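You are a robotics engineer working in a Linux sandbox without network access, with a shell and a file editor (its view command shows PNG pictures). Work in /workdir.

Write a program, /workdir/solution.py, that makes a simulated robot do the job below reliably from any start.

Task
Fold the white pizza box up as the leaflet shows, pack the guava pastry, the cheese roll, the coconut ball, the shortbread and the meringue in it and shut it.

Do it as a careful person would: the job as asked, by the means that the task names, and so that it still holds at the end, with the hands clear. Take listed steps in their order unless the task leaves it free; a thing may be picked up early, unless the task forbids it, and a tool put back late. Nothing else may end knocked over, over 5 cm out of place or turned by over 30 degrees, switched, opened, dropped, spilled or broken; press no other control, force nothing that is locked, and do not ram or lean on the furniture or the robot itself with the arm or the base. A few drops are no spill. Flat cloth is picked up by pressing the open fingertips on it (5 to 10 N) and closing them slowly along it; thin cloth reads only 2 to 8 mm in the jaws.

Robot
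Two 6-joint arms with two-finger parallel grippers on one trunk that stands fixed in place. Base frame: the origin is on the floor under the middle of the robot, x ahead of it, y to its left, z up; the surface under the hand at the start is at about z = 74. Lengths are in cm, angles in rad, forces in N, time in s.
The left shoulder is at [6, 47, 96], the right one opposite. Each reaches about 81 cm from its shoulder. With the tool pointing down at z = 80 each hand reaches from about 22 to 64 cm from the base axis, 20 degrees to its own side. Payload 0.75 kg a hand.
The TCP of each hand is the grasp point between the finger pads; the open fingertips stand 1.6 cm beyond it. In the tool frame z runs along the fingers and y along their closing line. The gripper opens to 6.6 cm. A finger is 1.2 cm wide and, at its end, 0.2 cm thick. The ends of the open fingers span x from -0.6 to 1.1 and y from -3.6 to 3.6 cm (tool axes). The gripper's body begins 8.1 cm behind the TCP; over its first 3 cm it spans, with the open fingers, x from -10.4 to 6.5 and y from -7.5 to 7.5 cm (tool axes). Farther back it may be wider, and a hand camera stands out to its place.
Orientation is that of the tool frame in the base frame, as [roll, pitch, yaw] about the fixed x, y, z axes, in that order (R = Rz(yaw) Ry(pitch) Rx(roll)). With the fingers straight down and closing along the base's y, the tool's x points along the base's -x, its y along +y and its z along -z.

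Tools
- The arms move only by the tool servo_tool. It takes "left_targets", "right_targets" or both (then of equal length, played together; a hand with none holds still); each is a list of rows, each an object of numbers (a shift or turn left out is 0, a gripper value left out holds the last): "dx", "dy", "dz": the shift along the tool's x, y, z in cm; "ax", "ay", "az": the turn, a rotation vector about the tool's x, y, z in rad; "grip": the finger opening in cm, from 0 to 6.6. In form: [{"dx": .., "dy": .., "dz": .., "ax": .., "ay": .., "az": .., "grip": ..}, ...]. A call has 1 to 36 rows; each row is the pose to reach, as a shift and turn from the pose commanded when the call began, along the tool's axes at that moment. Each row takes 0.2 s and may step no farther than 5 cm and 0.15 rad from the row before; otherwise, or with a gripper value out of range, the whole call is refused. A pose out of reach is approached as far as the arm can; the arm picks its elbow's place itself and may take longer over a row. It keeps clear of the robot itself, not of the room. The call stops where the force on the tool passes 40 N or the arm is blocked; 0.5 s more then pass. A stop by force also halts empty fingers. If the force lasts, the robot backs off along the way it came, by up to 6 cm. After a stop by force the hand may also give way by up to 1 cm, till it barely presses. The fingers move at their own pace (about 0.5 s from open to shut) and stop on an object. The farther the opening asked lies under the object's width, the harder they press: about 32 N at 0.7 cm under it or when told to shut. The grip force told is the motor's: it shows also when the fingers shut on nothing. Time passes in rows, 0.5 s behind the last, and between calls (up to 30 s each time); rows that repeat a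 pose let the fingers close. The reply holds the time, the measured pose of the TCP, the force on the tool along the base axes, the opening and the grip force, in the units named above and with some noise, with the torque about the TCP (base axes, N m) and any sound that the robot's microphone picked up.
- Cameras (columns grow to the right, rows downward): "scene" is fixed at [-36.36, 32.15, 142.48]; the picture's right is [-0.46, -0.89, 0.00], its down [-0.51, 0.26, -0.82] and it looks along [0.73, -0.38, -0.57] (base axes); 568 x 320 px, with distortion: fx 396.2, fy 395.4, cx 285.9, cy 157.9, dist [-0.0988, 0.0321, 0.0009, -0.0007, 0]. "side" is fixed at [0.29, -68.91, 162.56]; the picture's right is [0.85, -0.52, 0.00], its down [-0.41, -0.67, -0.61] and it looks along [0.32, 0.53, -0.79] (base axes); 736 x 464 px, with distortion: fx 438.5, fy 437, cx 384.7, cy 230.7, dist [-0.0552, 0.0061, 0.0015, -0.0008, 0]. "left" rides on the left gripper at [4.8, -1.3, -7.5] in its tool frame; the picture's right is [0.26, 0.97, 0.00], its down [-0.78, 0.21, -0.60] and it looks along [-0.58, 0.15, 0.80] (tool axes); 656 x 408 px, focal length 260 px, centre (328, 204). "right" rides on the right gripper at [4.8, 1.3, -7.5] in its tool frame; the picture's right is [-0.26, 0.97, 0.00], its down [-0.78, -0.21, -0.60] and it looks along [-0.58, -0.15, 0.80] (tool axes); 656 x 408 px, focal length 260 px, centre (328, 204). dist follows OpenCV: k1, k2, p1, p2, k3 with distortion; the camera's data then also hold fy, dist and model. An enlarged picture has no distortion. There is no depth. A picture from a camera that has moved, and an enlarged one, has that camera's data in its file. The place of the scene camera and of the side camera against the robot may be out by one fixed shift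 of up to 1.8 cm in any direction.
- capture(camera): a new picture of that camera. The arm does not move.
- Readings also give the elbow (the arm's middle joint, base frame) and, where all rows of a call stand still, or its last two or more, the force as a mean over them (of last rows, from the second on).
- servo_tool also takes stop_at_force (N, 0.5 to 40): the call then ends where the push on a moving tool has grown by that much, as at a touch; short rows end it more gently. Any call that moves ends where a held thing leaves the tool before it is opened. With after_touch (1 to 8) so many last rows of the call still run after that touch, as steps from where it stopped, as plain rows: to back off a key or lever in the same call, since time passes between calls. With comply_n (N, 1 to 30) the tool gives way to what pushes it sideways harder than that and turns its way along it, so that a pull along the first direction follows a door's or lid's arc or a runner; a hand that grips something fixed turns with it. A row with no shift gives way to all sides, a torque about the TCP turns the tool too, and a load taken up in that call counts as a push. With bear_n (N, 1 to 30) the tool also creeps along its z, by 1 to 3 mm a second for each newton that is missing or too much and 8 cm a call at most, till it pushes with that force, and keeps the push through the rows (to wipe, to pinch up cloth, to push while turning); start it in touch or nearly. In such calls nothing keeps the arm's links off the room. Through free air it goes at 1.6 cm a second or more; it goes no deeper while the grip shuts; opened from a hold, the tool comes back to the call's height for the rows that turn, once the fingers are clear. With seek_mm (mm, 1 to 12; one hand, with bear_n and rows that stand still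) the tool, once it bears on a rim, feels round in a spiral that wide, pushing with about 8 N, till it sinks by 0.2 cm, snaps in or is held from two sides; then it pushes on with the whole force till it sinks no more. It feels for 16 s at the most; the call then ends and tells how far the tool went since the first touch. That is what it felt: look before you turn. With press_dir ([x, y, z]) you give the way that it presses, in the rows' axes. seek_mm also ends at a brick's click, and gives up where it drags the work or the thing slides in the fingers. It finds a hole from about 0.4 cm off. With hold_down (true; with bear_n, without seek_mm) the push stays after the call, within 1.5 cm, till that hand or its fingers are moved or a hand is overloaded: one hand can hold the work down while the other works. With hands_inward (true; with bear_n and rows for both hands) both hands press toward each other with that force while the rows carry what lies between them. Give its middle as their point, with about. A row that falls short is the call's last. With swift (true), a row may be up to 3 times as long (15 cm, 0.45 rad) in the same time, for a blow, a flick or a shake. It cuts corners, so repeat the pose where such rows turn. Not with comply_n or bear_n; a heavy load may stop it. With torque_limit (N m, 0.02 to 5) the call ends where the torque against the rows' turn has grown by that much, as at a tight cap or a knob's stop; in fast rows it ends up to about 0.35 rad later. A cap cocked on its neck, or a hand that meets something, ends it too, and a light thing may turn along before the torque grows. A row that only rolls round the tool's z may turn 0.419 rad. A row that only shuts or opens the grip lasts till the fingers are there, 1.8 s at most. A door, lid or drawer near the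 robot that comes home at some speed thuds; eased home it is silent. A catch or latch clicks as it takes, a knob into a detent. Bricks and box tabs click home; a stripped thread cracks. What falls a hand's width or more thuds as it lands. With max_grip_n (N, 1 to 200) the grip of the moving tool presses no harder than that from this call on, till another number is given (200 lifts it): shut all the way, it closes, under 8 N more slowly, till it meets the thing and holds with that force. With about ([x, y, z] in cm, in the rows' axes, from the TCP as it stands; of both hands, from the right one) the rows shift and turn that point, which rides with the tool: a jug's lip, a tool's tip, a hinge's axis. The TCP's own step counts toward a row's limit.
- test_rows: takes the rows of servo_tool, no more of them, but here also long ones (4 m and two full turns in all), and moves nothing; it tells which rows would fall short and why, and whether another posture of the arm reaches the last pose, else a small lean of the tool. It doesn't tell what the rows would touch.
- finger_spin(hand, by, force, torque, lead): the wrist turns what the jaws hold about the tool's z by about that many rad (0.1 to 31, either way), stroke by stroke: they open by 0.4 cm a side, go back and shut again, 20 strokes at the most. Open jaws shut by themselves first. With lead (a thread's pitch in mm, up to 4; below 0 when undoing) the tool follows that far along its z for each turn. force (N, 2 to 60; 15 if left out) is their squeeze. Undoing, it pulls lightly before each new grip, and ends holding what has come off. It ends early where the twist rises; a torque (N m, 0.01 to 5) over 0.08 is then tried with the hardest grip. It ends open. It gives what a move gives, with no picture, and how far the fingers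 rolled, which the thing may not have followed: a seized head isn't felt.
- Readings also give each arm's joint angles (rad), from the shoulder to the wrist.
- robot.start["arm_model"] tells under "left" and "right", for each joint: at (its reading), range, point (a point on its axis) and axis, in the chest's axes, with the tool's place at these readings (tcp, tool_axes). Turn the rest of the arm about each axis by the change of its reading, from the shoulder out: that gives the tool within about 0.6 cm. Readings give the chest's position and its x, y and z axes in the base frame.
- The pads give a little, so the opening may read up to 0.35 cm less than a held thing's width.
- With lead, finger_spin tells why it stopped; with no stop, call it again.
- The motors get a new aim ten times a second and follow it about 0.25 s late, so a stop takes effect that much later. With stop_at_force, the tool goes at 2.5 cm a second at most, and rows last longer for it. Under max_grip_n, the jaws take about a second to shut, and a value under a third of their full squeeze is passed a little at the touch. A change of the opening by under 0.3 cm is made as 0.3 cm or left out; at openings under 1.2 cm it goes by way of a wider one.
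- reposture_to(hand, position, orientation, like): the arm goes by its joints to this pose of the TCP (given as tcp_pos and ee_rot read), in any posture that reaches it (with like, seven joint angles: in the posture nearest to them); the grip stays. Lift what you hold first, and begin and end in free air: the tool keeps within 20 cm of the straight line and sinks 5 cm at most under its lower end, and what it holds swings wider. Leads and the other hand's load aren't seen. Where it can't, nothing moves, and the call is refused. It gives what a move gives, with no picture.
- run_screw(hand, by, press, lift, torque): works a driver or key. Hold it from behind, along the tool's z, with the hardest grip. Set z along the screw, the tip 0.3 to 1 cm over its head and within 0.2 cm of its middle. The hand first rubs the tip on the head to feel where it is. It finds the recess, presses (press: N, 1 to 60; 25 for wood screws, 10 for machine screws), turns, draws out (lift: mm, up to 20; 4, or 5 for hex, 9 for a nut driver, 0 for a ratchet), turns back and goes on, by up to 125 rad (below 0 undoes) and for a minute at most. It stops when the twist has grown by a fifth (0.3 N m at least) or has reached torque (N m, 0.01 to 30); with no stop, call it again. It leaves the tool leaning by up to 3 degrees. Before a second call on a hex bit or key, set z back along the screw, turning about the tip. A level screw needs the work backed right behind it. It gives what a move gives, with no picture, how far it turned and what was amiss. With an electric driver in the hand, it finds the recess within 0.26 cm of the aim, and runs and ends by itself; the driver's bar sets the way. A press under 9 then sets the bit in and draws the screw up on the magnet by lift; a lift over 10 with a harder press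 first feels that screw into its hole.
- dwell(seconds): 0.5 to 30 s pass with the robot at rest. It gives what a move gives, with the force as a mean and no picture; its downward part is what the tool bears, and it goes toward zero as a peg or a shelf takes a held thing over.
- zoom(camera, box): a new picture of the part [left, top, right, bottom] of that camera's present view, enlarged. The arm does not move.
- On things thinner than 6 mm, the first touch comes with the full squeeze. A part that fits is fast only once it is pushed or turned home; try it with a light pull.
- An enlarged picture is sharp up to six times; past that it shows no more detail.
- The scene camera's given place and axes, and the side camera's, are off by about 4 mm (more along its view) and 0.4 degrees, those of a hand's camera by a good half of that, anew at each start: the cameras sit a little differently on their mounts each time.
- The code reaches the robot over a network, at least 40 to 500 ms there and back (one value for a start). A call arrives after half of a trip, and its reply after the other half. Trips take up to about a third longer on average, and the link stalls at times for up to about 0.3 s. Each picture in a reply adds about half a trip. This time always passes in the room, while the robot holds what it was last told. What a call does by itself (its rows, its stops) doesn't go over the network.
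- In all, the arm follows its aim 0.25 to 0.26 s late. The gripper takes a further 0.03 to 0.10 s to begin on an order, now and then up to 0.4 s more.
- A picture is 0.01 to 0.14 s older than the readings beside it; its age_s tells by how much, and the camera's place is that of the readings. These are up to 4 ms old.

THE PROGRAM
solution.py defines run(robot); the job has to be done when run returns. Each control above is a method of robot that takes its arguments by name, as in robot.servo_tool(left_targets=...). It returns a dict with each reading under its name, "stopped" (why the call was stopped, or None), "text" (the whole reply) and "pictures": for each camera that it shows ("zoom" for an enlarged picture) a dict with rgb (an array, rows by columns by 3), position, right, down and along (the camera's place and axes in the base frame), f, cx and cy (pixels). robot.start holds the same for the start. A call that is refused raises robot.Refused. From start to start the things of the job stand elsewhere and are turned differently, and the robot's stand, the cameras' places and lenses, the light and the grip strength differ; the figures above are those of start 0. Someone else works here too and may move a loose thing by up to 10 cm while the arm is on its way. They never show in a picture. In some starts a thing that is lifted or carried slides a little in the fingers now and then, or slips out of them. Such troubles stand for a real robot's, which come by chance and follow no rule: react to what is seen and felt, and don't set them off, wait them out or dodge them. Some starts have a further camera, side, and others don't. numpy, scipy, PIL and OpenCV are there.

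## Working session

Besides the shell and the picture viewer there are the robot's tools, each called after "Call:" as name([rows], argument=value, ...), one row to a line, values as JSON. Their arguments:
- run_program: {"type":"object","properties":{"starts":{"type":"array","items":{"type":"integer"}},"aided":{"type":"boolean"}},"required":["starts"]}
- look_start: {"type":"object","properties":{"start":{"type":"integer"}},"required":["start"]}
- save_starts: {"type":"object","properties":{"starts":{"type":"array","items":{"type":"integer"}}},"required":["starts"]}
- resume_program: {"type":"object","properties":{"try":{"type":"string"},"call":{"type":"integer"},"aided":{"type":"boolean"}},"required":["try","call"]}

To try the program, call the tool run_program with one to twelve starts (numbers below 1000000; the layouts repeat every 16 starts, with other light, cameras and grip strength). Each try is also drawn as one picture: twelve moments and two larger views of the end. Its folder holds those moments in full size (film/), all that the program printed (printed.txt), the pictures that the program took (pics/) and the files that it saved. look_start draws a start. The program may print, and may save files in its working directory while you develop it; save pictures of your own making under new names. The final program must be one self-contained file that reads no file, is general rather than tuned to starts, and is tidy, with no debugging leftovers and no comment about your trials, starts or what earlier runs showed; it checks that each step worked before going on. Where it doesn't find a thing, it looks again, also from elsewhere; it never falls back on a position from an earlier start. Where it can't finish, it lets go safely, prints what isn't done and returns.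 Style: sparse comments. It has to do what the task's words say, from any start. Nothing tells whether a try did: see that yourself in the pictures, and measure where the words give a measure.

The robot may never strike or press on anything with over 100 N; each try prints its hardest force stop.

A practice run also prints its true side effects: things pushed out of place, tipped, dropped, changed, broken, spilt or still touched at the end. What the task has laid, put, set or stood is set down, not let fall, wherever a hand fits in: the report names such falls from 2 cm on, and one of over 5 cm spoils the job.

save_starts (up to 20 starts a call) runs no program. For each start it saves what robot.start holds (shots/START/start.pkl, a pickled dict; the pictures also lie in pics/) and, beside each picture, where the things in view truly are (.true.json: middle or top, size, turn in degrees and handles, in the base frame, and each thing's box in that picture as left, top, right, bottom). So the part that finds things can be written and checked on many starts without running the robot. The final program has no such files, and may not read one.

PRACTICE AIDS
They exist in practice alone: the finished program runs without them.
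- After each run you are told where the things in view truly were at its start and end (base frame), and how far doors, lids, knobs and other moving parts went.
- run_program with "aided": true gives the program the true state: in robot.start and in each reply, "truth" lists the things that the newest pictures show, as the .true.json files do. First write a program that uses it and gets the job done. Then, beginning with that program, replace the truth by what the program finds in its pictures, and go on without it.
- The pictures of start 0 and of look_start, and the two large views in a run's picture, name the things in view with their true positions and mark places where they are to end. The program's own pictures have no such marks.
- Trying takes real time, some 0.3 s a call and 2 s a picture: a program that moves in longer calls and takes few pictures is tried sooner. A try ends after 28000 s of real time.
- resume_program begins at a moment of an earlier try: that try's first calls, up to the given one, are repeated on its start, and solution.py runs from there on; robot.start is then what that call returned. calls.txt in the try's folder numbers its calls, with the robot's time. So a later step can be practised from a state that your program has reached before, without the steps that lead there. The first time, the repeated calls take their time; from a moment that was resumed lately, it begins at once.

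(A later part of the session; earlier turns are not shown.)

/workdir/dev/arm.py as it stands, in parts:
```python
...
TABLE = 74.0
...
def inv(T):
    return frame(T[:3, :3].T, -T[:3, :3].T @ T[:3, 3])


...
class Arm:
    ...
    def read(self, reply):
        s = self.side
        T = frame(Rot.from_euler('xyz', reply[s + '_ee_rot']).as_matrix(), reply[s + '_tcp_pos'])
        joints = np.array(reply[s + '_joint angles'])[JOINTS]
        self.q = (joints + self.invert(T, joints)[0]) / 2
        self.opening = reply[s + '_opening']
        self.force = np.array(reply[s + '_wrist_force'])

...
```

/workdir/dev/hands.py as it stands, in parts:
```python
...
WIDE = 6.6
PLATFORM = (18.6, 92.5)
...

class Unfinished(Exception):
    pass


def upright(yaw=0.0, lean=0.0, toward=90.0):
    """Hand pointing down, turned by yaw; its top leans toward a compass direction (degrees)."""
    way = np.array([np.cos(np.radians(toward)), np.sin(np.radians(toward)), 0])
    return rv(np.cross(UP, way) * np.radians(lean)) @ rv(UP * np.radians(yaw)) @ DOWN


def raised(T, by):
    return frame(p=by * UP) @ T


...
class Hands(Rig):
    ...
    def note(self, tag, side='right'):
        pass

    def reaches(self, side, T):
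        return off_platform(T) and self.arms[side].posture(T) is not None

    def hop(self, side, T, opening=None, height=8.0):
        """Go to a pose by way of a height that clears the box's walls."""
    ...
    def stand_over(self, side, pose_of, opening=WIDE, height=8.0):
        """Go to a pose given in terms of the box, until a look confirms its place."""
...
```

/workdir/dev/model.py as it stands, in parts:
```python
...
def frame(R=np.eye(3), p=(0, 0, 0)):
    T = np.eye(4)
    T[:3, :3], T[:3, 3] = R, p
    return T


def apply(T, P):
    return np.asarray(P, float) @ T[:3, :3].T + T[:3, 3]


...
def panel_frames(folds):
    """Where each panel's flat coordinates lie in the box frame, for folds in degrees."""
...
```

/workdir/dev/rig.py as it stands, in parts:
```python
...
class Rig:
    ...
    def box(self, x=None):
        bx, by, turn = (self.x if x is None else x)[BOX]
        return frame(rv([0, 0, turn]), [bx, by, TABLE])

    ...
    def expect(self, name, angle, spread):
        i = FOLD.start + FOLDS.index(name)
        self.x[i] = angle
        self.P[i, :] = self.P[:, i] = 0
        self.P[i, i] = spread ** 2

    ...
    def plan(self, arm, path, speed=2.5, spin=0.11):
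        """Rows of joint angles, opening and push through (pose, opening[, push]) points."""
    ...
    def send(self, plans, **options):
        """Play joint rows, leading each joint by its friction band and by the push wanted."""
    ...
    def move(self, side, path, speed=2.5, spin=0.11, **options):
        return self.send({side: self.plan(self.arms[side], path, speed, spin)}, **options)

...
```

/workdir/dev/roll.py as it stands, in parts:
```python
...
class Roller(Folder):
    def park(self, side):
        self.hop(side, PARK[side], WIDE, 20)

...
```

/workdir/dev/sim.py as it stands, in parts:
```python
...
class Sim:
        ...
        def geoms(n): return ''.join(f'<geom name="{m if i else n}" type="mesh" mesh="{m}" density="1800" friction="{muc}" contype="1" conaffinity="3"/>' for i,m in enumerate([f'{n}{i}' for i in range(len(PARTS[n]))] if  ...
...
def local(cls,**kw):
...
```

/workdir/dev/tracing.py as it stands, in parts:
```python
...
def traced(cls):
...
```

```bash
cd /workdir; cat dev/sim.py dev/dbg.py exp/t11.py
```

```text
"""Local stand-in built from my own measurements; for designing motions only."""
import mujoco, pickle, copy
from arm import *
from util import truth as layout_truth
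def fmt(v): return ' '.join(f'{x:.6g}' for x in np.ravel(v))
def quat(R): q=Rot.from_matrix(R).as_quat(); return fmt(np.r_[q[3],q[:3]])
FING=[(x,y,z) for z,xs,ys in((1.6,(-.21,.8),(0,.2)),(-3.4,(-1.96,1.79),(.47,2.4)),(-5,(-2.4,2.1),(.62,3.0)),(-8,(-2.4,2.0),(.9,3.0))) for x in xs for y in ys]
class Refused(Exception): pass
class Sim:
    Refused=Refused
    def __init__(s,start=11,box=(39.5,-35,0),rest={},k=.8,mu=.62,mut=.45,muc=.45,kear=None,klid=None,extra='',soft=.5,peaks={},strength={'inner':1.1}):
        st=pickle.load(open(f'/workdir/shots/{start}/start.pkl','rb')); s.start=st
        s.arms={a:Arm(a,st) for a in('left','right')}
        meshes=''.join(f'<mesh name="{n}" vertex="{fmt([[x/100,y/100,z/100] for x,y in v[3] for z in(-.14,.14)])}"/>' for n,v in PANELS.items())
        meshes+=''.join(f'<mesh name="f{g}" vertex="{fmt(np.array(FING)*[1,g,1]/100)}"/>' for g in(1,-1))
        s.k={}
        PARTS={'base':[[(-11.15,-9.65),(11.15,-9.65),(11.15,8.75),(-11.15,8.75)]]+[[(a,c),(b,c),(b,d),(a,d)] for a,b,c,d in((-11.15,11.15,9.2,9.65),(-4.34,4.34,8.75,9.2),(7.96,11.15,8.75,9.2),(-11.15,-7.96,8.75,9.2))],
               'inner':[PANELS['inner'][3]]+[[(g*4.4,19.6),(g*7.9,19.6),(g*7.75,20.02),(g*4.55,20.02)] for g in(1,-1)]}
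        for n,ps in PARTS.items(): meshes+=''.join(f'<mesh name="{n}{i}" vertex="{fmt([[x/100,y/100,z/100] for x,y in p for z in(-.14,.14)])}"/>' for i,p in enumerate(ps))
        def geoms(n): return ''.join(f'<geom name="{m if i else n}" type="mesh" mesh="{m}" density="1800" friction="{muc}" contype="1" conaffinity="3"/>' for i,m in enumerate([f'{n}{i}' for i in range(len(PARTS[n]))] if n in PARTS else [n]))
        def panel(n):
            par,pt,way,poly=PANELS[n]; j='<freejoint name="box"/>'
            if par:
                a=np.array(poly); on=a[abs((a-pt)@way)<.12]; ln=np.ptp(on@[way[1],-way[0]])
                s.k[n]=kk=(kear if kear and 'ear' in n else klid if klid and n in('back','lid') else k*ln/18.8*strength.get(n,1))*0.573
                j=f'<joint name="{n}" pos="{fmt([pt[0]/100,pt[1]/100,0])}" axis="{way[1]} {-way[0]} 0" stiffness="{kk}" damping="{kk*.012}" armature="4e-4" range="-.7 2.62" frictionloss="{kk*.026}" solreffriction="0.003 1" solimpfriction=".999 .999 .001"/>'
            pos=f'pos="{box[0]/100} {box[1]/100} 0.7414" quat="{quat(rv([0,0,np.radians(box[2])]))}"' if not par else ''
            return f'<body name="{n}" {pos}>{j}{geoms(n)}'+''.join(panel(c) for c in PANELS if PANELS[c][0]==n)+'</body>'
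        def armxml(a):
            A=s.arms[a]; x=''
            for i in range(6):
                K=STIFFNESS[i]/100; J=[.3,.8,.6,.1,.3,.02][i]
                x+=f'<body gravcomp="1"><inertial pos="{fmt(A.point[i]/100)}" mass=".05" diaginertia="1e-4 1e-4 1e-4"/><joint name="{a}{i}" pos="{fmt(A.point[i]/100)}" axis="{fmt(A.axis[i])}" ref="{A.at[i]}" armature="{J}" damping="{2*np.sqrt(K*J)*1.2}" frictionloss="{K*A.band[i]*.8}" solreffriction="0.004 1" solimpfriction=".99 .99 .001"/>'
            c=f'contype="2" conaffinity="7" priority="1" friction="{mu}"'
            x+=f'<body name="{a}hand" gravcomp="1" pos="{fmt(A.home[:3,3]/100)}" quat="{quat(A.home[:3,:3])}"><geom name="{a}palm" type="box" size=".035 .075 .015" pos="-0.005 0 -.096" mass=".3" {c}/><geom name="{a}cam" type="box" size=".014 .014 .014" pos=".051 {.013 if a=="right" else -.013} -.085" mass=".01" {c}/><geom name="{a}dcam" type="box" size=".033 .024 .024" pos="-.072 0 -.122" mass=".01" {c}/><geom name="{a}back" type="box" size=".035 .035 .06" pos="0 0 -.17" mass=".01" {c}/>'
            for g in(1,-1): x+=f'<body name="{a}f{g}" gravcomp="1"><joint name="{a}f{g}" type="slide" axis="0 {g} 0" armature=".5" damping="80" frictionloss=".5"/><geom name="{a}f{g}" type="mesh" mesh="f{g}" mass=".05" {c}/></body>'
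            return x+'</body>'*7
        xml=f'''<mujoco><compiler angle="radian"/><option timestep="0.001" gravity="0 0 -1" integrator="implicitfast" cone="elliptic" impratio="10"><flag multiccd="enable"/></option>
<default><geom solref="0.004 1" solimp=".95 .99 .001"/></default><asset>{meshes}</asset><worldbody><geom name="table" type="plane" size="2 2 .1" pos="0 0 .74" priority="2" friction="{mut}" contype="4" conaffinity="3"/>
<geom name="platform" type="box" size=".15 .7 .04" pos="0.01 0 .87" contype="4" conaffinity="3"/>{extra}{panel('base')}{armxml('left')}{armxml('right')}</worldbody>
<contact>{''.join(f'<exclude body1="{a}f1" body2="{a}f-1"/>' for a in s.arms)}</contact><equality>{''.join(f'<joint joint1="{a}f1" joint2="{a}f-1" solref="0.003 1" solimp=".99 .99 .001"/>' for a in s.arms)}</equality></mujoco>'''
        s.m=m=mujoco.MjModel.from_xml_string(xml); s.d=d=mujoco.MjData(m)
        s.names=[n for n in PANELS if n!='base']; s.qa=np.array([m.joint(n).qposadr[0] for n in s.names])
        s.ji=np.array([m.joint(n).id for n in s.names]); s.k0=m.jnt_stiffness[s.ji].copy(); s.soft=soft; s.hook=None
        s.peak=np.array([np.radians((peaks.get(n) or (rest[n]+7.5)/.57) if rest.get(n) else 16.5) for n in s.names])
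        d.qpos[s.qa]=[np.radians(rest.get(n,0)) for n in s.names]
        s.J={a:(np.array([m.joint(f'{a}{i}').qposadr[0] for i in range(6)]),np.array([m.joint(f'{a}{i}').dofadr[0] for i in range(6)])) for a in s.arms}
        s.G={a:(np.array([m.joint(f'{a}f{g}').qposadr[0] for g in(1,-1)]),np.array([m.joint(f'{a}f{g}').dofadr[0] for g in(1,-1)])) for a in s.arms}
        s.cmd={}; s.grip={}; s.gcur={}; s.gmax={}; s.gf={}; s.tau={}; s.T={}
        for a,A in s.arms.items():
            d.qpos[s.J[a][0]]=A.q; d.qpos[s.G[a][0]]=.033; s.cmd[a]=A.q.copy(); s.grip[a]=s.gcur[a]=6.6; s.gmax[a]=32; s.T[a]=A.chain(A.q)[0]
        s.n=0; s.frames=[]; s.touch={}; s.locked=False; s.step(100)
    def put(s,a,q):
        s.d.qpos[s.J[a][0]]=q; s.cmd[a]=q.copy(); s.T[a]=s.arms[a].chain(q)[0]
    def step(s,n,to={}):
        m,d=s.m,s.d; q0={a:s.cmd[a].copy() for a in to}
        for i in range(n//2):
            for a in s.arms:
                if a in to: s.cmd[a]=q0[a]+(to[a]-q0[a])*(2*i+2)/n
                s.tau[a]=d.qfrc_applied[s.J[a][1]]=STIFFNESS/100*(s.cmd[a]-d.qpos[s.J[a][0]])
                s.gcur[a]+=min(.026,max(-.026,s.grip[a]-s.gcur[a]))
                s.gf[a]=f=min(32,max(-s.gmax[a],46*(s.gcur[a]-200*d.qpos[s.G[a][0][0]]))); d.qfrc_applied[s.G[a][1]]=f
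            if i%5==0:
                s.peak=np.maximum(s.peak,d.qpos[s.qa])
                m.qpos_spring[s.qa]=r=.53*(s.peak-np.radians(16.5)); m.jnt_stiffness[s.ji]=s.k0*np.radians(16.5)/(s.peak-r)
            mujoco.mj_step(m,d,2)
            if s.hook and i%50==49: s.hook(s)
        for c in s.contacts():
            if any(k in c[0]+c[1] for k in('palm','cam','tback','platform')) or('left' in c[0]+c[1] and 'right' in c[0]+c[1]): s.touch[c[:2]]=max(s.touch.get(c[:2],0),c[2])
        s.frames.append((d.time,d.qpos.copy()))
    def contacts(s,least=.3):
        out={}; f=np.zeros(6)
        for i in range(s.d.ncon):
            c=s.d.contact[i]; mujoco.mj_contactForce(s.m,s.d,i,f); k=(s.m.geom(c.geom1).name,s.m.geom(c.geom2).name); out[k]=out.get(k,0)+f[0]
        return [(*k,round(v,1)) for k,v in out.items() if v>least]
    def forces(s,geom):
        B=s.boxframe(); f=np.zeros(6); out={}
        for i in range(s.d.ncon):
            c=s.d.contact[i]; n=(s.m.geom(c.geom1).name,s.m.geom(c.geom2).name)
            if geom in n:
                mujoco.mj_contactForce(s.m,s.d,i,f); w=B[:3,:3].T@(c.frame.reshape(3,3).T@f[:3])*(1 if n[0]==geom else -1); o=n[1] if n[0]==geom else n[0]
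                if f[0]>.05: e=out.setdefault(o,[np.zeros(3),np.zeros(3),0,np.zeros(3)]); e[0]+=w; e[1]+=apply(inv(B),c.pos*100)*f[0]; e[2]+=f[0]; e[3]+=B[:3,:3].T@c.frame[:3]*(1 if n[0]==geom else -1)*f[0]
        return {o:(e[0],e[1]/e[2],e[3]/e[2]) for o,e in out.items()}
    def folds(s): return dict(zip(s.names,np.degrees(s.d.qpos[s.qa])))
    def boxframe(s):
        b=s.d.body('base'); return frame(b.xmat.reshape(3,3).copy(),b.xpos*100)@frame(p=[0,0,-.14])
    def wrench(s,a):
        J=s.arms[a].chain(s.d.qpos[s.J[a][0]])[1]*np.array([.01]*3+[1]*3)[:,None]; return -np.linalg.solve(J.T,s.tau[a])
    def reply(s,stopped=None):
        r={'stopped':stopped,'text':stopped or '','clock':s.d.time,'pictures':{}}
        for a,A in s.arms.items():
            q=s.d.qpos[s.J[a][0]]; T=A.chain(q)[0]; w=s.wrench(a)
            r.update({a+'_tcp_pos':T[:3,3],a+'_ee_rot':Rot.from_matrix(T[:3,:3]).as_euler('xyz'),a+'_joint angles':np.insert(q,2,0),a+'_wrist_force':w[:3],a+'_ft_torque':w[3:],a+'_opening':round(200*s.d.qpos[s.G[a][0][0]],2),a+'_grip_force':round(max(0,-s.gf[a]),1)})
        B=s.boxframe(); r['truth']=[{'name':'white pizza box','centre':np.round(B[:3,3]+[0,0,.14],1).tolist(),'yaw':np.degrees(np.arctan2(B[1,0],B[0,0]))+180,'tilt':round(np.degrees(np.arccos(min(1,B[2,2]))))}]
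        from dbg import NAMES
        f=s.folds(); r['truth']+=[{'name':'white pizza box '+k,'now':float(f[v])} for k,v in NAMES.items()]
        return r
    def dwell(s,seconds): s.step(int(seconds*1000)); return s.reply()
    def servo_tool(s,left_targets=None,right_targets=None,max_grip_n=None,**kw):
        s.n+=1; rows={a:r for a,r in(('left',left_targets),('right',right_targets)) if r}; T0={a:s.T[a] for a in rows}
        for a in rows:
            if max_grip_n: s.gmax[a]=min(32,max_grip_n)
            P=[frame()]+[frame(rv([r['ax'],r['ay'],r['az']]),[r['dx'],r['dy'],r['dz']]) for r in rows[a]]
            for p,q in zip(P,P[1:]):
                e=gap(p,q)
                if np.linalg.norm(e[:3])>5 or np.linalg.norm(e[3:])>.15 or len(P)>37: raise Refused(str(e))
        for k in range(len(next(iter(rows.values())))):
            to={}
            for a in rows:
                r=rows[a][k]; s.T[a]=T0[a]@frame(rv([r['ax'],r['ay'],r['az']]),[r['dx'],r['dy'],r['dz']]); to[a]=s.arms[a].invert(s.T[a],s.cmd[a])[0]; s.grip[a]=r['grip']
            s.step(200,to)
            for a in rows:
                J=s.arms[a].chain(s.d.qpos[s.J[a][0]])[1]*np.array([.01]*3+[1]*3)[:,None]
                if np.linalg.norm(np.linalg.solve(J.T,s.tau[a]-(s.m.dof_damping*s.d.qvel)[s.J[a][1]])[:3])>45:
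                    for b in rows: s.put(b,s.d.qpos[s.J[b][0]].copy())
                    s.step(400); return s.reply('force limit')
        s.step(400); return s.reply()
    def film(s,times,views=((0,0),),name='/workdir/v.png',centre=(0,8,5),scale=11,size=260,cols=6):
        d=mujoco.MjData(s.m); tiles=[]; ts=np.array([f[0] for f in s.frames]); B0=None
        for t in times:
            d.qpos[:]=s.frames[abs(ts-t).argmin()][1]; mujoco.mj_kinematics(s.m,d); b=d.body('base')
            if B0 is None: B0=frame(rv([0,0,np.arctan2(b.xmat[3],b.xmat[0])]),[*(b.xpos[:2]*100),74])
            for az,el in views:
                im=np.full((size,size,3),255,np.uint8); R=rv([0,0,np.radians(az)])@rv([0,np.radians(el),0]); ex,ey=R[:,1]*-1,-R[:,2]
                px=lambda P:(np.c_[(P-centre)@ex,(P-centre)@ey]*scale*8+size*4).astype(np.int32)
                if el==0: cv2.line(im,(0,int(size/2+centre[2]*scale)),(size,int(size/2+centre[2]*scale)),(0,160,160))
                def body(n,P,col):
                    b=d.body(n); cv2.polylines(im,[cv2.convexHull(px(apply(inv(B0)@frame(b.xmat.reshape(3,3),b.xpos*100),P)))],True,col,1,cv2.LINE_AA,3)
                for n,v in PANELS.items(): body(n,[[x,y,z] for x,y in v[3] for z in(-.14,.14)],(200,120,0) if 'ear' in n else (170,170,170) if 'side' in n else (0,150,0) if 'wing' in n else (0,0,0))
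                for a,col in(('right',(220,0,0)),('left',(0,0,220))):
                    for g in(1,-1): body(f'{a}f{g}',np.array(FING)*[1,g,1],col)
                    body(a+'hand',[[x,y,z] for x in(-4,3) for y in(-7.5,7.5) for z in(-11.1,-8.1)],col); body(a+'hand',[[x,y,z] for x in(-10.4,-4) for y in(-2.4,2.4) for z in(-14.6,-9.8)],col)
                cv2.putText(im,f'{t:.1f}',(3,12),0,.4,(0,0,0)); im[-1]=im[:,-1]=0; tiles.append(im)
        while len(tiles)%cols: tiles.append(tiles[0]*0+255)
        cv2.imwrite(name,np.vstack([np.hstack(tiles[i:i+cols]) for i in range(0,len(tiles),cols)])[...,::-1])
def local(cls,**kw):
    import dbg
    dbg.LOG=__import__('sys').stdout; dbg.save=lambda g:None
    s=Sim(**kw); s.start=dict(s.start,**s.reply()); g=cls(s)
    from rig import BOX,FOLD,FOLDS
    def look(*a,**k):
        B=s.boxframe(); g.x[BOX]=[B[0,3],B[1,3],np.arctan2(B[1,0],B[0,0])]; f=s.folds(); g.x[FOLD]=[f[n] for n in FOLDS]; g.seen=(None,None); return True
    g.look=g.see=look; look(); g.room=np.full((170,320),50.); g.table_edge=15.; g.robot=s; return s,g
from rig import *
import pickle
from PIL import Image
np.set_printoptions(precision=2,suppress=True,linewidth=200)
NAMES={'front wall':'front','wall top':'top','inner wall':'inner','back wall':'back','lid':'lid','lid flap':'flap','left side':'side+','right side':'side-','left front ear':'fear+','right front ear':'fear-','left back ear':'bear+','right back ear':'bear-','left lid wing':'wing+','right lid wing':'wing-'}
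def tbox(truth):
    for t in truth:
        if t['name']=='white pizza box': return np.array([*t['centre'][:2],np.radians((t['yaw']%360)-180)]),t['centre'][2],t['tilt']
    return None
def tfolds(truth): return {NAMES[t['name'][16:]]:t['now'] for t in truth if 'now' in t and t['name'][16:] in NAMES}
def draw(view,pose,folds={},k=1):
    im=cv2.resize(view.rgb,None,fx=k,fy=k,interpolation=cv2.INTER_CUBIC)
    idx,loc,uv,n,kind=visible_edges(view,pose,folds)
    for p,c in zip(uv,kind): cv2.circle(im,(int((p[0]+.5)*k*8-4),int((p[1]+.5)*k*8-4)),6,[(255,0,0),(0,0,255),(255,0,255)][c],-1,cv2.LINE_AA,3)
    return im
LOG=None
def log(*a):
    global LOG
    LOG=LOG or open('log.txt','w')
    print(*a,file=LOG,flush=True)
def state(g,tag='',side='right'):
    tr=g.reply.get('truth',[]); b=tbox(tr); B=g.box(); a=g.arms[side]
    log(f'{tag:10s} t={g.reply["clock"]:.0f} tip',apply(inv(B),a.pose()[:3,3]),'err',B[:3,:3].T@g.error(side)[:3],'F',B[:3,:3].T@a.force,'w',a.opening,g.reply[side+'_grip_force'],
        'box',b and (b[0][:2],round(np.degrees(b[0][2])),b[1],b[2]),{k:v for k,v in tfolds(tr).items() if abs(v)>0.5},[l for l in g.reply['text'].split('\n') if 'sound' in l or 'heard' in l or 'click' in l] or '')
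def snap(g,cam,at,half=16,name=None):
    v=View(g.robot.start['pictures'][cam]) if not hasattr(g,'cams') else g.cams[cam]
    p=apply(g.box(),at); u=v.project(v.pose,p); r=v.K[0,0]*half/np.linalg.norm(p-v.pose[:3,3]); ry=r*v.h/v.w
    return g.robot.zoom(camera=cam,box=[int(max(0,u[0]-r)),int(max(0,u[1]-ry)),int(min(v.w,u[0]+r)),int(min(v.h,u[1]+ry))])
def hand(g,p,yaw=0,tilt=(0,0,0)):
    return g.box()@frame(rv(np.radians(tilt))@rv([0,0,np.radians(yaw)])@DOWN,p)
def calibrate(g,truth):
    g.x[BOX]=tbox(truth)[0]
    for k,(p,yaw,tilt) in enumerate((([0,-4,18],0,(0,0,0)),([-2,-12,12],90,(0,0,0)),([-6,0,8],90,(10,25,0)),([4,8,9],-90,(-15,-15,0)),([-4,-4,8],0,(0,0,0)))):
        g.travel('right',hand(g,p,yaw,tilt),6.6)
        v=g.picture('right')
        if k==0: log('mount',g.fit_mount('right',v),g.x[6:9])
        ok=g.look('right',v); f=g.seen[1]
        log(ok,f['count'],round(f['share'],2),round(f['surprise'],1),'dq',np.degrees(g.x[:6]),g.x[6:9],g.x[14:15],g.x[BOX],'qerr',np.degrees(g.arms['right'].q-g.arms['right'].aim),g.arms['right'].way,g.error('right')[:3])

class Counted:
    def __init__(s,robot,n=0): s._r=robot; s.n=n; s.start=robot.start; s.Refused=robot.Refused
    def __getattr__(s,k):
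        f=getattr(s._r,k)
        def call(**kw):
            s.n+=1
            return f(**kw)
        return call
def ckpt(g,name):
    d={k:v for k,v in g.__dict__.items() if k not in('robot','seen')}
    d.setdefault('cams',{c:View(p) for c,p in g.robot.start['pictures'].items() if c in CAM})
    pickle.dump((g.robot.n,d),open(f'ck_{name}.pkl','wb')); log('CKPT',name,'call',g.robot.n)
def restore(robot,run,name,cls=None):
    import glob
    n,d=pickle.load(open(glob.glob(f'/workdir/runs/{run}*/ck_{name}.pkl')[0],'rb'))
    cls=cls or Rig; g=cls.__new__(cls); g.__dict__.update(d); g.robot=Counted(robot,n); g.store(g.x,g.P); return g
def state(g,tag='',side='right'):
    tr=g.reply.get('truth',[]); b=tbox(tr); B=g.box(); a=g.arms[side]; T=inv(B)@a.pose()
    known={'clock','chest position','chest axes'}
    extra=[l for l in g.reply['text'].split('\n') if not l.startswith(('left_','right_','clock','chest','right joints','left joints'))]
    log(f'{tag:9s} #{getattr(g.robot,"n",0)} tips',apply(T,[0,a.opening/2,0]),apply(T,[0,-a.opening/2,0]),'err',(B[:3,:3].T@g.error(side)[:3]).round(1),'F',(B[:3,:3].T@a.force).round(0),'w',a.opening,g.reply[side+'_grip_force'],
        'box',b and (*b[0][:2].tolist(),round(np.degrees(b[0][2])),b[1],b[2]),{k:round(v,1) for k,v in tfolds(tr).items() if abs(v)>0.25},extra or '')
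def state(g,tag='',side='right'):
    tr=g.reply.get('truth',[]); b=tbox(tr); B=g.box(); a=g.arms[side]; T=inv(B)@a.pose()
    extra=[l[:70] for l in g.reply['text'].split('\n') if not l.startswith(('left_','right_','clock','chest','right joints','left joints','stops so far'))]
    log(f'{tag:9s} #{getattr(g.robot,"n",0)} t{g.reply["clock"]:.0f} tips',apply(T,[0.,a.opening/2,0]),apply(T,[0.,-a.opening/2,0]),'err',(B[:3,:3].T@g.error(side)[:3]).round(1),'F',(B[:3,:3].T@a.force).round(0),'w',a.opening,g.reply[side+'_grip_force'],
        'box',b and (*b[0][:2].tolist(),round(np.degrees(b[0][2])),b[1],b[2]),{k:round(v,1) for k,v in tfolds(tr).items() if abs(v)>0.25},extra or '')
def pinch(g,c,u,a,w,back=0.5,z=0.28,grip=None,yaw=None,roll=0):
    """inner tip 'back' behind crease point c, outward direction u, tilt a"""
    u=np.array([*u,0.]); R=rv(np.cross(u,UP)*np.radians(a))
    p=np.array([*c,z])-back*u+R@u*w/2
    yaw=(0 if abs(u[1])>0.5 else 90) if yaw is None else yaw
    return g.box()@frame(R@rv(u*np.radians(roll))@rv([0,0,np.radians(yaw)])@DOWN,p),w if grip is None else grip
def sync(g):
    b=tbox(g.reply.get('truth',[]))
    if b: g.x[BOX][:2]=b[0][:2]+g.off if hasattr(g,'off') else b[0][:2]
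    if b and abs(g.x[BOX][2]-b[0][2])>0.01: g.x[BOX][2]=b[0][2]
def fold(g,n): return tfolds(g.reply.get('truth',[])).get(n,np.nan)
_state=state
def state(g,tag='',side='right'):
    _state(g,tag,side); save(g)
def save(g):
    if not hasattr(g,'cams'): g.cams={c:View(p) for c,p in g.robot.start['pictures'].items() if c in CAM}
    for v in g.cams.values(): v.rgb=None
    d={k:v for k,v in g.__dict__.items() if k not in('robot','seen','trace','reply')}
    pickle.dump((g.robot.n,d),open(f'ck_{g.robot.n}.pkl','wb'))
_restore=restore
def restore(robot,run,name,cls=None):
    g=_restore(robot,run,name,cls); g.reply=robot.start; return g
def corner(L,th):
    t=np.radians(th); return np.array([L*np.cos(t)+0.14*np.sin(t),0.14+L*np.sin(t)-0.14*np.cos(t)])
def stuck(L,d,th0,phi0,th):
    I=np.array([-d,0.28]); p=np.radians(phi0); s=(corner(L,th0)-I)@[-np.sin(p),np.cos(p)]
    v=corner(L,th)-I; phi=np.arctan2(v[1],v[0])-np.arcsin(s/np.linalg.norm(v))
    return np.degrees(phi),np.sqrt(v@v-s*s)-0.094*max(s,0)
SPOT={'side+':((11.15,0),(1,0),4.8),'side-':((-11.15,0),(-1,0),4.8),'wing+':((10.65,-25),(1,0),4.05),'wing-':((-10.65,-25),(-1,0),4.05),'flap':((0,-32.78),(0,-1),4.12),'inner':((0,15.14),(0,1),4.58)}
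def restore(robot,run,name,cls=None):
    g=_restore(robot,run,name,cls); g.reply=robot.start
    for a in g.arms.values():
        if not hasattr(a,'push'): a.push=np.zeros(6); a.led=np.zeros(6)
    return g
DATA=[]
def rec(g,side='right'):
    a=g.arms[side]
    DATA.append((a.aim+a.led+a.bias+a.band*a.way,a.q,a.force,np.array(g.reply[side+'_ft_torque']),a.chain(a.q)[1],a.way.copy(),a.push,g.reply['stopped']))
    pickle.dump(DATA,open('data.pkl','wb'))

def _state(g,tag='',side='right'):
    tr=g.reply.get('truth',[]); b=tbox(tr); B=g.box(); a=g.arms[side]; T=inv(B)@a.pose()
    extra=[l[:110] for l in g.reply['text'].split('\n') if l and not l.startswith(('left_','right_','clock','chest','right joints','left joints','stops so far'))]
    f=lambda v,n=1:'('+' '.join(f'{x:.{n}f}' for x in v)+')'
    log(f'{tag:9s} #{getattr(g.robot,"n",0)} t{g.reply["clock"]:.0f} {side[0]}',f(apply(T,[0.,a.opening/2,0])),f(apply(T,[0.,-a.opening/2,0])),'e'+f(B[:3,:3].T@g.error(side)[:3]),'F'+f(B[:3,:3].T@a.force,0),f'w{a.opening:.2f}/{g.reply[side+"_grip_force"]:.0f}',
        'box'+f([*b[0][:2],np.degrees(b[0][2]),b[1]-74.1,b[2]]) if b else '',' '.join(f'{k}={v:.0f}' for k,v in tfolds(tr).items() if abs(v)>2),*extra)
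import sys; sys.path[:0]=['/workdir/dev']
import dbg,sim,time
from tracing import *
from roll import *
def make(muc=.45,top=59,inner=0,front=45,sides=(82,66),**kw):
    s,g=sim.local(traced(Roller),muc=muc,box=(35,-21,0),rest={'side+':sides[0],'side-':sides[1],'fear+':70,'fear-':70,'bear+':62,'bear-':62,'top':top,'inner':inner,'front':front},peaks={'side+':147,'side-':147,'top':147 if top>55 else 0,'inner':147 if inner>55 else 0},**kw)
    g.shot=lambda side:None; g.search=lambda *a:True; g.best_fit=lambda *a:True
    g.park('left'); g.hop('right',g.lookout('front'),WIDE,12); g.see()
    return s,g
if __name__=='__main__':
    s,g=make(**eval(f'dict({sys.argv[1]})'))
    g.roll_in(); print(s.touch,s.d.time)
```

```bash
cd /workdir
python3 - <<'E'
import re
p='/workdir/dev/hands.py'; s=open(p).read()
s=s.replace('''class Unfinished(Exception):''','''def shell(*spans):
    P = np.stack(np.meshgrid(*(np.linspace(a, b, int((b - a) / 1.2) + 2) for a, b in spans)), -1).reshape(-1, 3)
    return P[((P == P.min(0)) | (P == P.max(0))).any(1)]


HULL = np.vstack([shell((-4.3, 2.7), (-7.5, 7.5), (-12.7, -9.7)), shell((3.4, 6.2), (-2.7, 2.7), (-11.5, -8.7)),
                  shell((-10.7, -4.3), (-2.4, 2.4), (-16.2, -11.4)), shell((-3.8, 3.8), (-3.5, 3.5), (-25, -12.7))])
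FINGER = np.array([(x * (0.5 - 0.28 * z), y * (0.2 - 0.44 * z) - (1 - y) * 0.094 * z, z) for z in np.arange(-9, 0.1, 1.0)
                   for x in (-1, -0.5, 0, 0.5, 1) for y in (0, 0.5, 1)]).clip([-2.6, 0, -10], [2.1, 3, 0])


def fingers(opening, beyond=0.0):
    P = FINGER[FINGER[:, 2] <= -beyond] + [0, opening / 2, 0]
    return np.vstack([P, P * [1, -1, 1]])


def leeway(box, folds, T, opening, beyond=3.0):
    """Room left between a hand and the box, the table or the robot's platform; the fingers' ends don't count."""
    P = apply(T, np.vstack([HULL, fingers(opening, beyond)]))
    room = [np.maximum(P[:, 0] - PLATFORM[0], P[:, 2] - PLATFORM[1]).min() + 1.0, P[:len(HULL), 2].min() - TABLE - 2.5]
    for name, F in panel_frames(folds).items():
        n, d = PRISMS[name]
        room.append((apply(inv(box @ F), P) @ n.T - d).max(1).min() - 0.5 if name != 'base' else np.inf)
    return min(room)


class Unfinished(Exception):''')
open(p,'w').write(s)
p='/workdir/dev/sim.py'; s=open(p).read()
s=s.replace("strength={'inner':1.1}):","strength={'inner':1.1},lock=(),load=0):")
s=s.replace('frictionloss="{kk*.026}"','frictionloss="{5 if n in lock else kk*.026}"')
s=s.replace("""return f'<body name="{n}" {pos}>{j}{geoms(n)}'""","""return f'<body name="{n}" {pos}>{j}{geoms(n)}'+(f'<geom type="sphere" size=".001" mass="{load*9.81}" contype="0" conaffinity="0"/>' if load and not par else '')""")
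open(p,'w').write(s)
E
cat > dev/lid.py <<'E'
from roll import *

PINCH = np.array([[-1.0, 0, 0], [0, 0, 1], [0, 1, 0]])
SHUTTING = (37.0, -14.0)
THUMB = (6.2, -28.4, -THICK / 2)


def astride(a, b, up):
    """Hand pose and opening with the fingertips at two points and the wrist as near the given way as may be."""
    y = (b - a) / np.linalg.norm(b - a)
    z = (up @ y) * y - up
    z /= np.linalg.norm(z)
    return frame(np.c_[np.cross(y, z), y, z], (a + b) / 2), np.linalg.norm(b - a)


def pitched(degrees):
    return np.array([0, np.sin(np.radians(degrees)), np.cos(np.radians(degrees))])


class Shutter(Roller):
    def aim_left(self, box, stops, yaws=(-90, 90, 0, 180, -45, -135, 45, 135), towards=(100, 120, 140), leans=(10, 20, 28, 35, 42, 50)):
        """The turn of the shut left hand with most room at all these stops, each a point and the folds then."""
        best, most = None, 0.25
        for lean in leans:
            for yaw, toward in ((y, t) for y in yaws for t in towards):
                poses = [box @ frame(upright(yaw, lean, toward), p) for p, _ in stops]
                if all(self.reaches('left', T) for T in poses):
                    room = min(2.0, *(leeway(box, {**self.folds, **f}, T, 0) for T, (_, f) in zip(poses, stops)))
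                    if room > most + 0.1:
                        best, most = upright(yaw, lean, toward), room
                        self.choice = (yaw, lean, toward, round(room, 1))
                    if most == 2.0:
                        return best
        return best

    def anchor_stops(self, point, folds):
        return [(np.array(point) + step, folds) for step in ((0, 0, 0), (0, 0.5, 6), (0, 7, 7.5))]

    def anchor(self, point, folds, force=15.0):
        """Hold the tray down with the left hand's shut fingertips; gives the way out again."""
        B, stops = self.box(), self.anchor_stops(point, folds)
        R = self.aim_left(B, stops)
        if R is None:
            raise Unfinished('the left hand cannot hold the box')
        way = [B @ frame(R, p + 0.2 * UP) for p, _ in stops]
        self.hop('left', way[2], 0, 14)
        self.move('left', [(way[1], 0), (raised(way[0], 1), 0), (way[0], 0), (way[0], 0, np.r_[-force * UP, 0, 0, 0])], 2)
        self.note(f'anchor {self.choice}', 'left')
        return [(T, 0) for T in way]

    def flap_hold(self, box, back, lid, grip=0.0, out=0.0):
        flap = 90 + np.interp(back + lid, [0, 30, 110], [0, 10, 36]) - back - lid
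        F = panel_frames({'back': back, 'lid': lid, 'flap': flap})['flap']
        return box @ F @ frame(PINCH, (3, -34.3 - out, 0)), grip

    def raise_lid(self):
        """Hold the tray down and lift the lid by its flap until the back wall stands."""
        self.stand_over('right', lambda: self.flap_hold(self.box(), 0, 0, out=7)[0])
        B = self.box()
        way_out = self.anchor((-3, -3, THICK), {}, 20)
        self.move('right', [self.flap_hold(B, 0, 0, w, out) for w, out in ((WIDE, 0), (4, 0), (2, 0), (1, 0), (0, 0), (0, 0))], 2, max_grip_n=200)
        self.note('pinched')
        for part in (((3, 8), (6, 16)), ((12, 22), (20, 25)), ((30, 26), (42, 25)), ((55, 24), (70, 22)), ((80, 24), (88, 28), (90, 34))):
            self.move('right', [self.flap_hold(B, *p) for p in part], 1.2, 0.08)
            self.note(f'lift {part[-1]}')
        self.move('right', [self.flap_hold(B, *p) for p in ((80, 25), (65, 18), (52, 14), (46, 12))], 1.8)
        self.note('eased')
        self.move('right', [self.flap_hold(B, 46, 12, w, out) for w, out in ((2, 0), (WIDE, 0), (WIDE, 6))])
        self.move('left', way_out)
        self.note('raised')
        for name, angle in (('back', 44), ('lid', 12), ('bear+', 72), ('bear-', 72)):
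            self.expect(name, angle, 8)

    def on_lid(self, box, back, lid, wing=None, off=0.0):
        """One fingertip on the lid's outer face and the other on the far wing."""
        F = panel_frames({'back': back, 'lid': lid, 'wing+': wing or 90})
        a = apply(F['lid'], np.array(THUMB) - (off + 0.2) * UP)
        b = apply(F['wing+'], (13.2, THUMB[1], -THICK / 2)) if wing else apply(F['lid'], (12.2, THUMB[1], 2.3 - off))
        T, opening = astride(a, b, pitched(np.interp(back + lid, [60, 120, 150], [-58, -50, -30])))
        return box @ T, min(opening, WIDE)

    def wing_stop(self, lid, wing, clear=0.0):
        folds = {'back': 87, 'lid': lid, 'wing-': wing}
        return apply(panel_frames(folds)['wing-'], (-13.2, -28.4, -THICK / 2 - 0.35 - clear)), {**folds, 'wing-': 75}

    def on_flap(self, box, lid, swing, reach, depth):
        """One fingertip stays on the lid; the other swings round it, from the wing's side to the flap's."""
        F = panel_frames({'back': 88, 'lid': lid})['lid']
        a = np.array(THUMB) - 0.1 * UP
        b = a + [reach * np.cos(np.radians(swing)), -reach * np.sin(np.radians(swing)), depth]
        T, opening = astride(apply(F, a), apply(F, b), -F[:3, 2])
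        return box @ T, min(opening, WIDE)

    def shut_lid(self):
        B, rest = self.box(), np.array([self.folds['back'], self.folds['lid']])
        over = np.array([87.0, 33.0])
        way_out = self.anchor((-6.5, 2.5, THICK), {'back': 87, 'lid': 33}, 12)
        near = self.on_lid(B, *rest, off=3)[0]
        behind = near @ frame(p=[0, 0, -6])
        self.hop('right', behind, WIDE, 28)
        self.note('behind')
        self.move('right', [(near, WIDE)] + [self.on_lid(B, *(rest + u * (over - rest))) for u in np.linspace(0, 1, 12)], 1.5)
        self.note('over')
        self.move('left', way_out)
        self.note('let go', 'left')
        lids = np.arange(33, 63.1, 2.5)
        stops = [self.wing_stop(33, 80, 3), self.wing_stop(33, 102), self.wing_stop(48, 102), self.wing_stop(63, 102), self.wing_stop(63, 90, 3)]
        R = self.aim_left(B, stops, leans=(28, 35, 42, 50, 58), towards=(115, 130, 145, 160))
        poke = lambda *p: (B @ frame(R, self.wing_stop(*p)[0]), 0)
        self.hop('left', poke(33, 80, 3)[0] @ frame(p=[0, 0, -7]), 0, 10)
        self.move('left', [poke(33, 80, 3), poke(33, 75, 0.5)], 2)
        self.note(f'poke {self.choice}', 'left')
        for part in ([(33, w) for w in (78, 86, 94, 102, 102)], [(a, 102) for a in lids[:6]], [(a, 102) for a in lids[6:]]):
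            self.send({'left': self.plan(self.arms['left'], [poke(*p) for p in part]),
                       'right': self.plan(self.arms['right'], [self.on_lid(B, 87, *p) for p in part])})
            self.note(f'wings {part[-1]}')
        self.move('left', [poke(63, 90, 3), (poke(63, 90, 3)[0] @ frame(p=[0, 0, -7]), 0)])
        self.move('right', [self.on_flap(B, 63, *p) for p in ((0, 6, 2.2), (0, 6.3, -0.8), (30, 6.3, -0.8), (60, 6.3, -0.8), (90, 6.5, -0.8))], 1.5)
        self.note('swung')
        way_out = self.anchor((-8, 9.35, 5.0), {'back': 88, 'lid': 63}, 12)
        self.move('right', [self.on_flap(B, 63, 90, *p) for p in ((6.3, 2.0), (5.0, 2.3), (4.0, 2.3))], 1.0)
        self.note('flap in')
        for lid in (72, 78, 82):
            self.move('right', [self.on_flap(B, lid, 90, 4.0, 2.3)], 0.8)
            self.note(f'lower {lid}')
        self.move('right', [self.on_flap(B, *p) for p in ((82, 90, 5.2, 2.0), (83, 90, 5.2, -0.5), (85, 90, 3.5, -0.3))], 0.8)
        self.note('on top')
        T, opening = self.on_flap(B, 92, 90, 3.5, 0)
        self.move('right', [(T, opening)] + [(T, opening, np.r_[-10 * UP, 0, 0, 0])] * 3, 0.6)
        self.note('pressed')
        self.move('right', [(T, opening)] + [(raised(T, by), opening) for by in (1, 2, 3)], 0.6)
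        self.note('eased')
        self.move('right', [(raised(T, 12), WIDE)], 1.5)
        self.move('left', way_out)
        self.note('shut')
E
cat > exp/t12.py <<'E'
import sys; sys.path[:0]=['/workdir/dev']
import dbg,sim,time
from tracing import *
from lid import *
def make(muc=.45,box=(37,-16,0),wing=78,flap=66,bear=63,back=0,lid=0,**kw):
    s,g=sim.local(traced(Shutter),muc=muc,box=box,rest={'side+':89,'side-':89,'fear+':90,'fear-':90,'bear+':bear,'bear-':bear,'top':88,'inner':92,'front':90,'wing+':wing,'wing-':wing,'flap':flap,'back':back,'lid':lid},
        peaks={'side+':147,'side-':147,'top':147,'inner':147,'fear+':128,'fear-':128},lock=('front','top','inner'),**kw)
    g.shot=lambda side:None; g.search=lambda *a:True; g.best_fit=lambda *a:True
    dbg.tfolds0=dbg.tfolds; dbg.tfolds=lambda t:{k:v for k,v in dbg.tfolds0(t).items() if k not in('front','top','inner','fear+','fear-')}
    return s,g
if __name__=='__main__':
    s,g=make(**eval(f'dict({sys.argv[1]})'))
    g.park('left'); g.raise_lid(); print(s.touch,s.d.time)
E
python3 exp/t12.py "" 2>&1 | cut -c1-230
```

```text
Traceback (most recent call last):
  File "/workdir/exp/t12.py", line 13, in <module>
    g.park('left'); g.raise_lid(); print(s.touch,s.d.time)
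                    ~~~~~~~~~~~^^
  File "/workdir/dev/lid.py", line 60, in raise_lid
    way_out = self.anchor((-3, -3, THICK), {}, 20)
  File "/workdir/dev/lid.py", line 44, in anchor
    raise Unfinished('the left hand cannot hold the box')
hands.Unfinished: the left hand cannot hold the box
```

```bash
cd /workdir; cat > exp/t13.py <<'E'
from t12 import *
s,g=make(); B=g.box()
for pt in((-3,-3,THICK),(-3,0,THICK),(-6.5,2.5,THICK)):
  for lean in(20,28,35,42):
    out=[]
    for yaw in(-90,90,0,180):
        st=g.anchor_stops(pt,{}); poses=[B@frame(upright(yaw,lean,110),p) for p,_ in st]
        out.append(([int(g.reaches('left',T)) for T in poses],[round(float(leeway(B,g.folds,T,0)),1) for T in poses]))
    print(pt,lean,out)
E
cd exp; python3 t13.py
```

```text
(-3, -3, 0.28) 20 [([0, 0, 1], [2.2, 4.8, 4.3]), ([0, 0, 1], [1.7, 4.8, 4.3]), ([0, 0, 1], [1.2, 5.2, 4.3]), ([0, 0, 1], [1.2, 3.8, 3.9])]
(-3, -3, 0.28) 28 [([0, 0, 1], [1.0, 4.6, 3.9]), ([0, 0, 1], [0.3, 4.6, 3.9]), ([0, 0, 1], [0.3, 4.8, 3.9]), ([0, 0, 1], [0.2, 3.2, 3.2])]
(-3, -3, 0.28) 35 [([0, 1, 1], [0.1, 3.9, 3.5]), ([0, 1, 1], [-0.5, 3.8, 3.5]), ([0, 1, 1], [-0.6, 4.0, 3.5]), ([0, 1, 1], [-0.6, 2.6, 2.7])]
(-3, -3, 0.28) 42 [([1, 1, 1], [-0.6, 2.6, 3.1]), ([1, 1, 1], [-1.0, 2.5, 3.1]), ([1, 1, 1], [-0.6, 2.6, 3.1]), ([1, 1, 1], [-0.7, 2.1, 2.1])]
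(-3, 0, 0.28) 20 [([0, 0, 1], [0.5, 4.6, 4.4]), ([0, 0, 1], [1.5, 4.6, 4.4]), ([0, 0, 1], [1.1, 4.3, 4.4]), ([0, 0, 1], [0.9, 3.8, 3.9])]
(-3, 0, 0.28) 28 [([0, 1, 1], [-0.6, 4.0, 4.0]), ([1, 1, 1], [0.3, 4.0, 4.0]), ([0, 1, 1], [0.0, 3.8, 4.0]), ([1, 1, 1], [-0.2, 3.2, 3.2])]
(-3, 0, 0.28) 35 [([1, 1, 1], [-0.6, 3.6, 3.6]), ([1, 1, 1], [-0.3, 3.6, 3.6]), ([1, 1, 1], [-0.6, 3.2, 3.6]), ([1, 1, 1], [-0.6, 2.6, 2.7])]
(-3, 0, 0.28) 42 [([1, 1, 1], [-0.6, 2.7, 3.2]), ([1, 1, 1], [-1.0, 3.0, 3.2]), ([1, 1, 1], [-0.6, 2.7, 3.2]), ([1, 1, 1], [-0.7, 2.1, 2.1])]
(-6.5, 2.5, 0.28) 20 [([1, 1, 1], [0.4, 3.0, 3.9]), ([1, 1, 1], [0.4, 3.0, 3.9]), ([1, 1, 1], [0.7, 2.9, 4.4]), ([0, 0, 0], [0.3, 0.7, 0.8])]
(-6.5, 2.5, 0.28) 28 [([1, 1, 1], [0.1, 2.6, 3.3]), ([1, 1, 1], [0.1, 2.6, 3.4]), ([1, 1, 1], [-0.0, 2.5, 4.0]), ([0, 0, 0], [-0.3, -0.0, 0.2])]
(-6.5, 2.5, 0.28) 35 [([1, 1, 1], [-0.4, 2.2, 2.8]), ([1, 1, 1], [-0.5, 2.2, 2.9]), ([1, 1, 1], [-0.6, 2.4, 3.6]), ([0, 0, 0], [-0.9, -0.7, -0.4])]
(-6.5, 2.5, 0.28) 42 [([0, 1, 0], [-0.6, 2.1, 2.4]), ([0, 1, 0], [-1.0, 2.1, 2.5]), ([0, 1, 0], [-0.6, 2.0, 3.2]), ([0, 0, 0], [-1.4, -1.2, -1.0])]
```

```bash
cd /workdir; cat dev/util.py; cat dev/lay.py; ls shots
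```

```text
import json,glob,pickle
import numpy as np, cv2
from PIL import Image
def project(pic,P):
    d=np.asarray(P,float)-np.asarray(pic['position'])
    z=d@np.asarray(pic['along']); z=np.where(z>1e-3,z,1e-3)
    x=d@np.asarray(pic['right'])/z; y=d@np.asarray(pic['down'])/z
    if pic.get('dist') is not None:
        k1,k2,p1,p2,k3=pic['dist']; r=np.minimum(x*x+y*y,2.5); g=1+k1*r+k2*r*r+k3*r**3
        x,y=x*g+2*p1*x*y+p2*(r+2*x*x), y*g+p1*(r+2*y*y)+2*p2*x*y
    return np.stack([pic['cx']+pic['f']*x,pic['cy']+pic.get('fy',pic['f'])*y],-1)
def truth(s):
    T={}
    for f in glob.glob(f'/workdir/shots/{s}/pics/*.true.json'):
        for t in json.load(open(f))['things']: T[t['name']]=t
    return T
def start(s): return pickle.load(open(f'/workdir/shots/{s}/start.pkl','rb'))
def loadpic(base):
    p=json.load(open(base+'.json')); p={k:(np.array(v) if isinstance(v,list) else v) for k,v in p.items()}
    p['rgb']=np.array(Image.open(base+'.png').convert('RGB')); return p
def boxpose(T):
    b=T['white pizza box']; 
    return np.array(b['centre'][:2]),np.radians(b['yaw']-180)
def rectify(pic,c,th,xr,yr,res,z=74.3,off=-0.5):
    # picture: columns = -Y (box), rows = -X (box)
    X,Y=np.meshgrid(np.arange(xr[1],xr[0],-res),np.arange(yr[1],yr[0],-res),indexing='ij')
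    P=np.stack([c[0]+X*np.cos(th)-Y*np.sin(th),c[1]+X*np.sin(th)+Y*np.cos(th),X*0+z],-1)
    uv=(project(pic,P)+off).astype(np.float32)
    return cv2.remap(pic['rgb'],uv[...,0],uv[...,1],cv2.INTER_CUBIC)
from util import *
import sys
from model import PANELS
im=np.full((4*300,4*400,3),255,np.uint8)
for s in range(16):
    T=truth(s); b=T['white pizza box']; sh=T.get('baking sheet'); lf=T.get('leaflet')
    print(s,'box',b['centre'][:2],round(b['yaw']%360-180),'sheet',sh and (sh['centre'][:2],sh['yaw']),'leaf',lf and (lf['centre'],lf['yaw'],lf['size']),[n for n in T if not n.startswith('white') and n not in('baking sheet','leaflet','guava pastry','cheese roll','coconut ball','shortbread','meringue')])
    o=np.array([s%4*400+190,s//4*300+270])
    px=lambda P:(o+np.c_[-np.array(P)[:,1],-np.array(P)[:,0]]*2.4).astype(np.int32)
    def poly(c,yaw,pts,col):
        a=np.radians(yaw); R=np.array([[np.cos(a),-np.sin(a)],[np.sin(a),np.cos(a)]])
        cv2.polylines(im,[px(np.array(pts)@R.T+c[:2])],True,col,1,cv2.LINE_AA)
    rect=lambda t:np.array([[1,1],[1,-1],[-1,-1],[-1,1]])*np.array(t['size'][:2])/2
    for n,v in PANELS.items(): poly(b['centre'],b['yaw']-180,v[3],(0,0,0))
    for n,t in T.items():
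        if not n.startswith('white') and 'centre' in t and 'size' in t: poly(t['centre'],t['yaw'],rect(t),(200,0,0) if n!='leaflet' else (0,0,200))
    for sy in(47,-47):
        cv2.circle(im,tuple(px([[6,sy]])[0].tolist()),3,(0,150,0),-1); cv2.ellipse(im,tuple(px([[6,sy]])[0].tolist()),(int(58*2.4),)*2,0,180,360,(0,150,0),1)
    cv2.putText(im,str(s),(int(o[0]-180),int(o[1]-240)),0,0.7,(0,0,0),2)
Image.fromarray(im).save('/workdir/v.png')
0
1
10
11
12
13
14
15
2
3
4
5
6
7
8
9
```

```bash
cd /workdir/dev; python3 lay.py | cut -c1-250; cp /workdir/v.png /workdir/lay.png
```

```text
0 box [34.7, -21.6] -23 sheet ([35.1, 24.7], 163.0) leaf None []
1 box [35.5, -13.8] -11 sheet None leaf None []
2 box [33.9, -20.3] 7 sheet ([43.2, 12.2], 67.0) leaf None []
3 box [34.3, -25.3] 14 sheet ([45.4, 16.7], -44.0) leaf None []
4 box [43.6, -21.5] -24 sheet ([39.9, 14.8], -170.0) leaf None []
5 box [37.7, -28.2] 10 sheet ([39.8, 11.9], -169.0) leaf None []
6 box [39.6, -26.8] 2 sheet None leaf None []
7 box [36.3, -27.1] -14 sheet ([50.4, 10.8], -134.0) leaf None []
8 box [43.4, -13.2] 2 sheet None leaf None []
9 box [30.7, -36.4] 10 sheet ([46.0, 11.9], -96.0) leaf None []
10 box [42.1, -28.5] -12 sheet None leaf None ['cage roof']
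11 box [42.0, -26.5] -12 sheet ([46.7, 10.9], -113.0) leaf None []
12 box [36.8, -26.3] -25 sheet None leaf None ['cage roof']
13 box [28.2, -24.5] 8 sheet ([37.4, 15.1], 105.0) leaf ([62.2, -31.3, 87.3], -84.0, [42.0, 19.3, 26.5]) []
14 box [37.0, -30.1] 11 sheet ([51.4, 2.7], 68.0) leaf None []
15 box [44.9, -23.0] -7 sheet ([53.8, 20.0], -59.0) leaf None []
```

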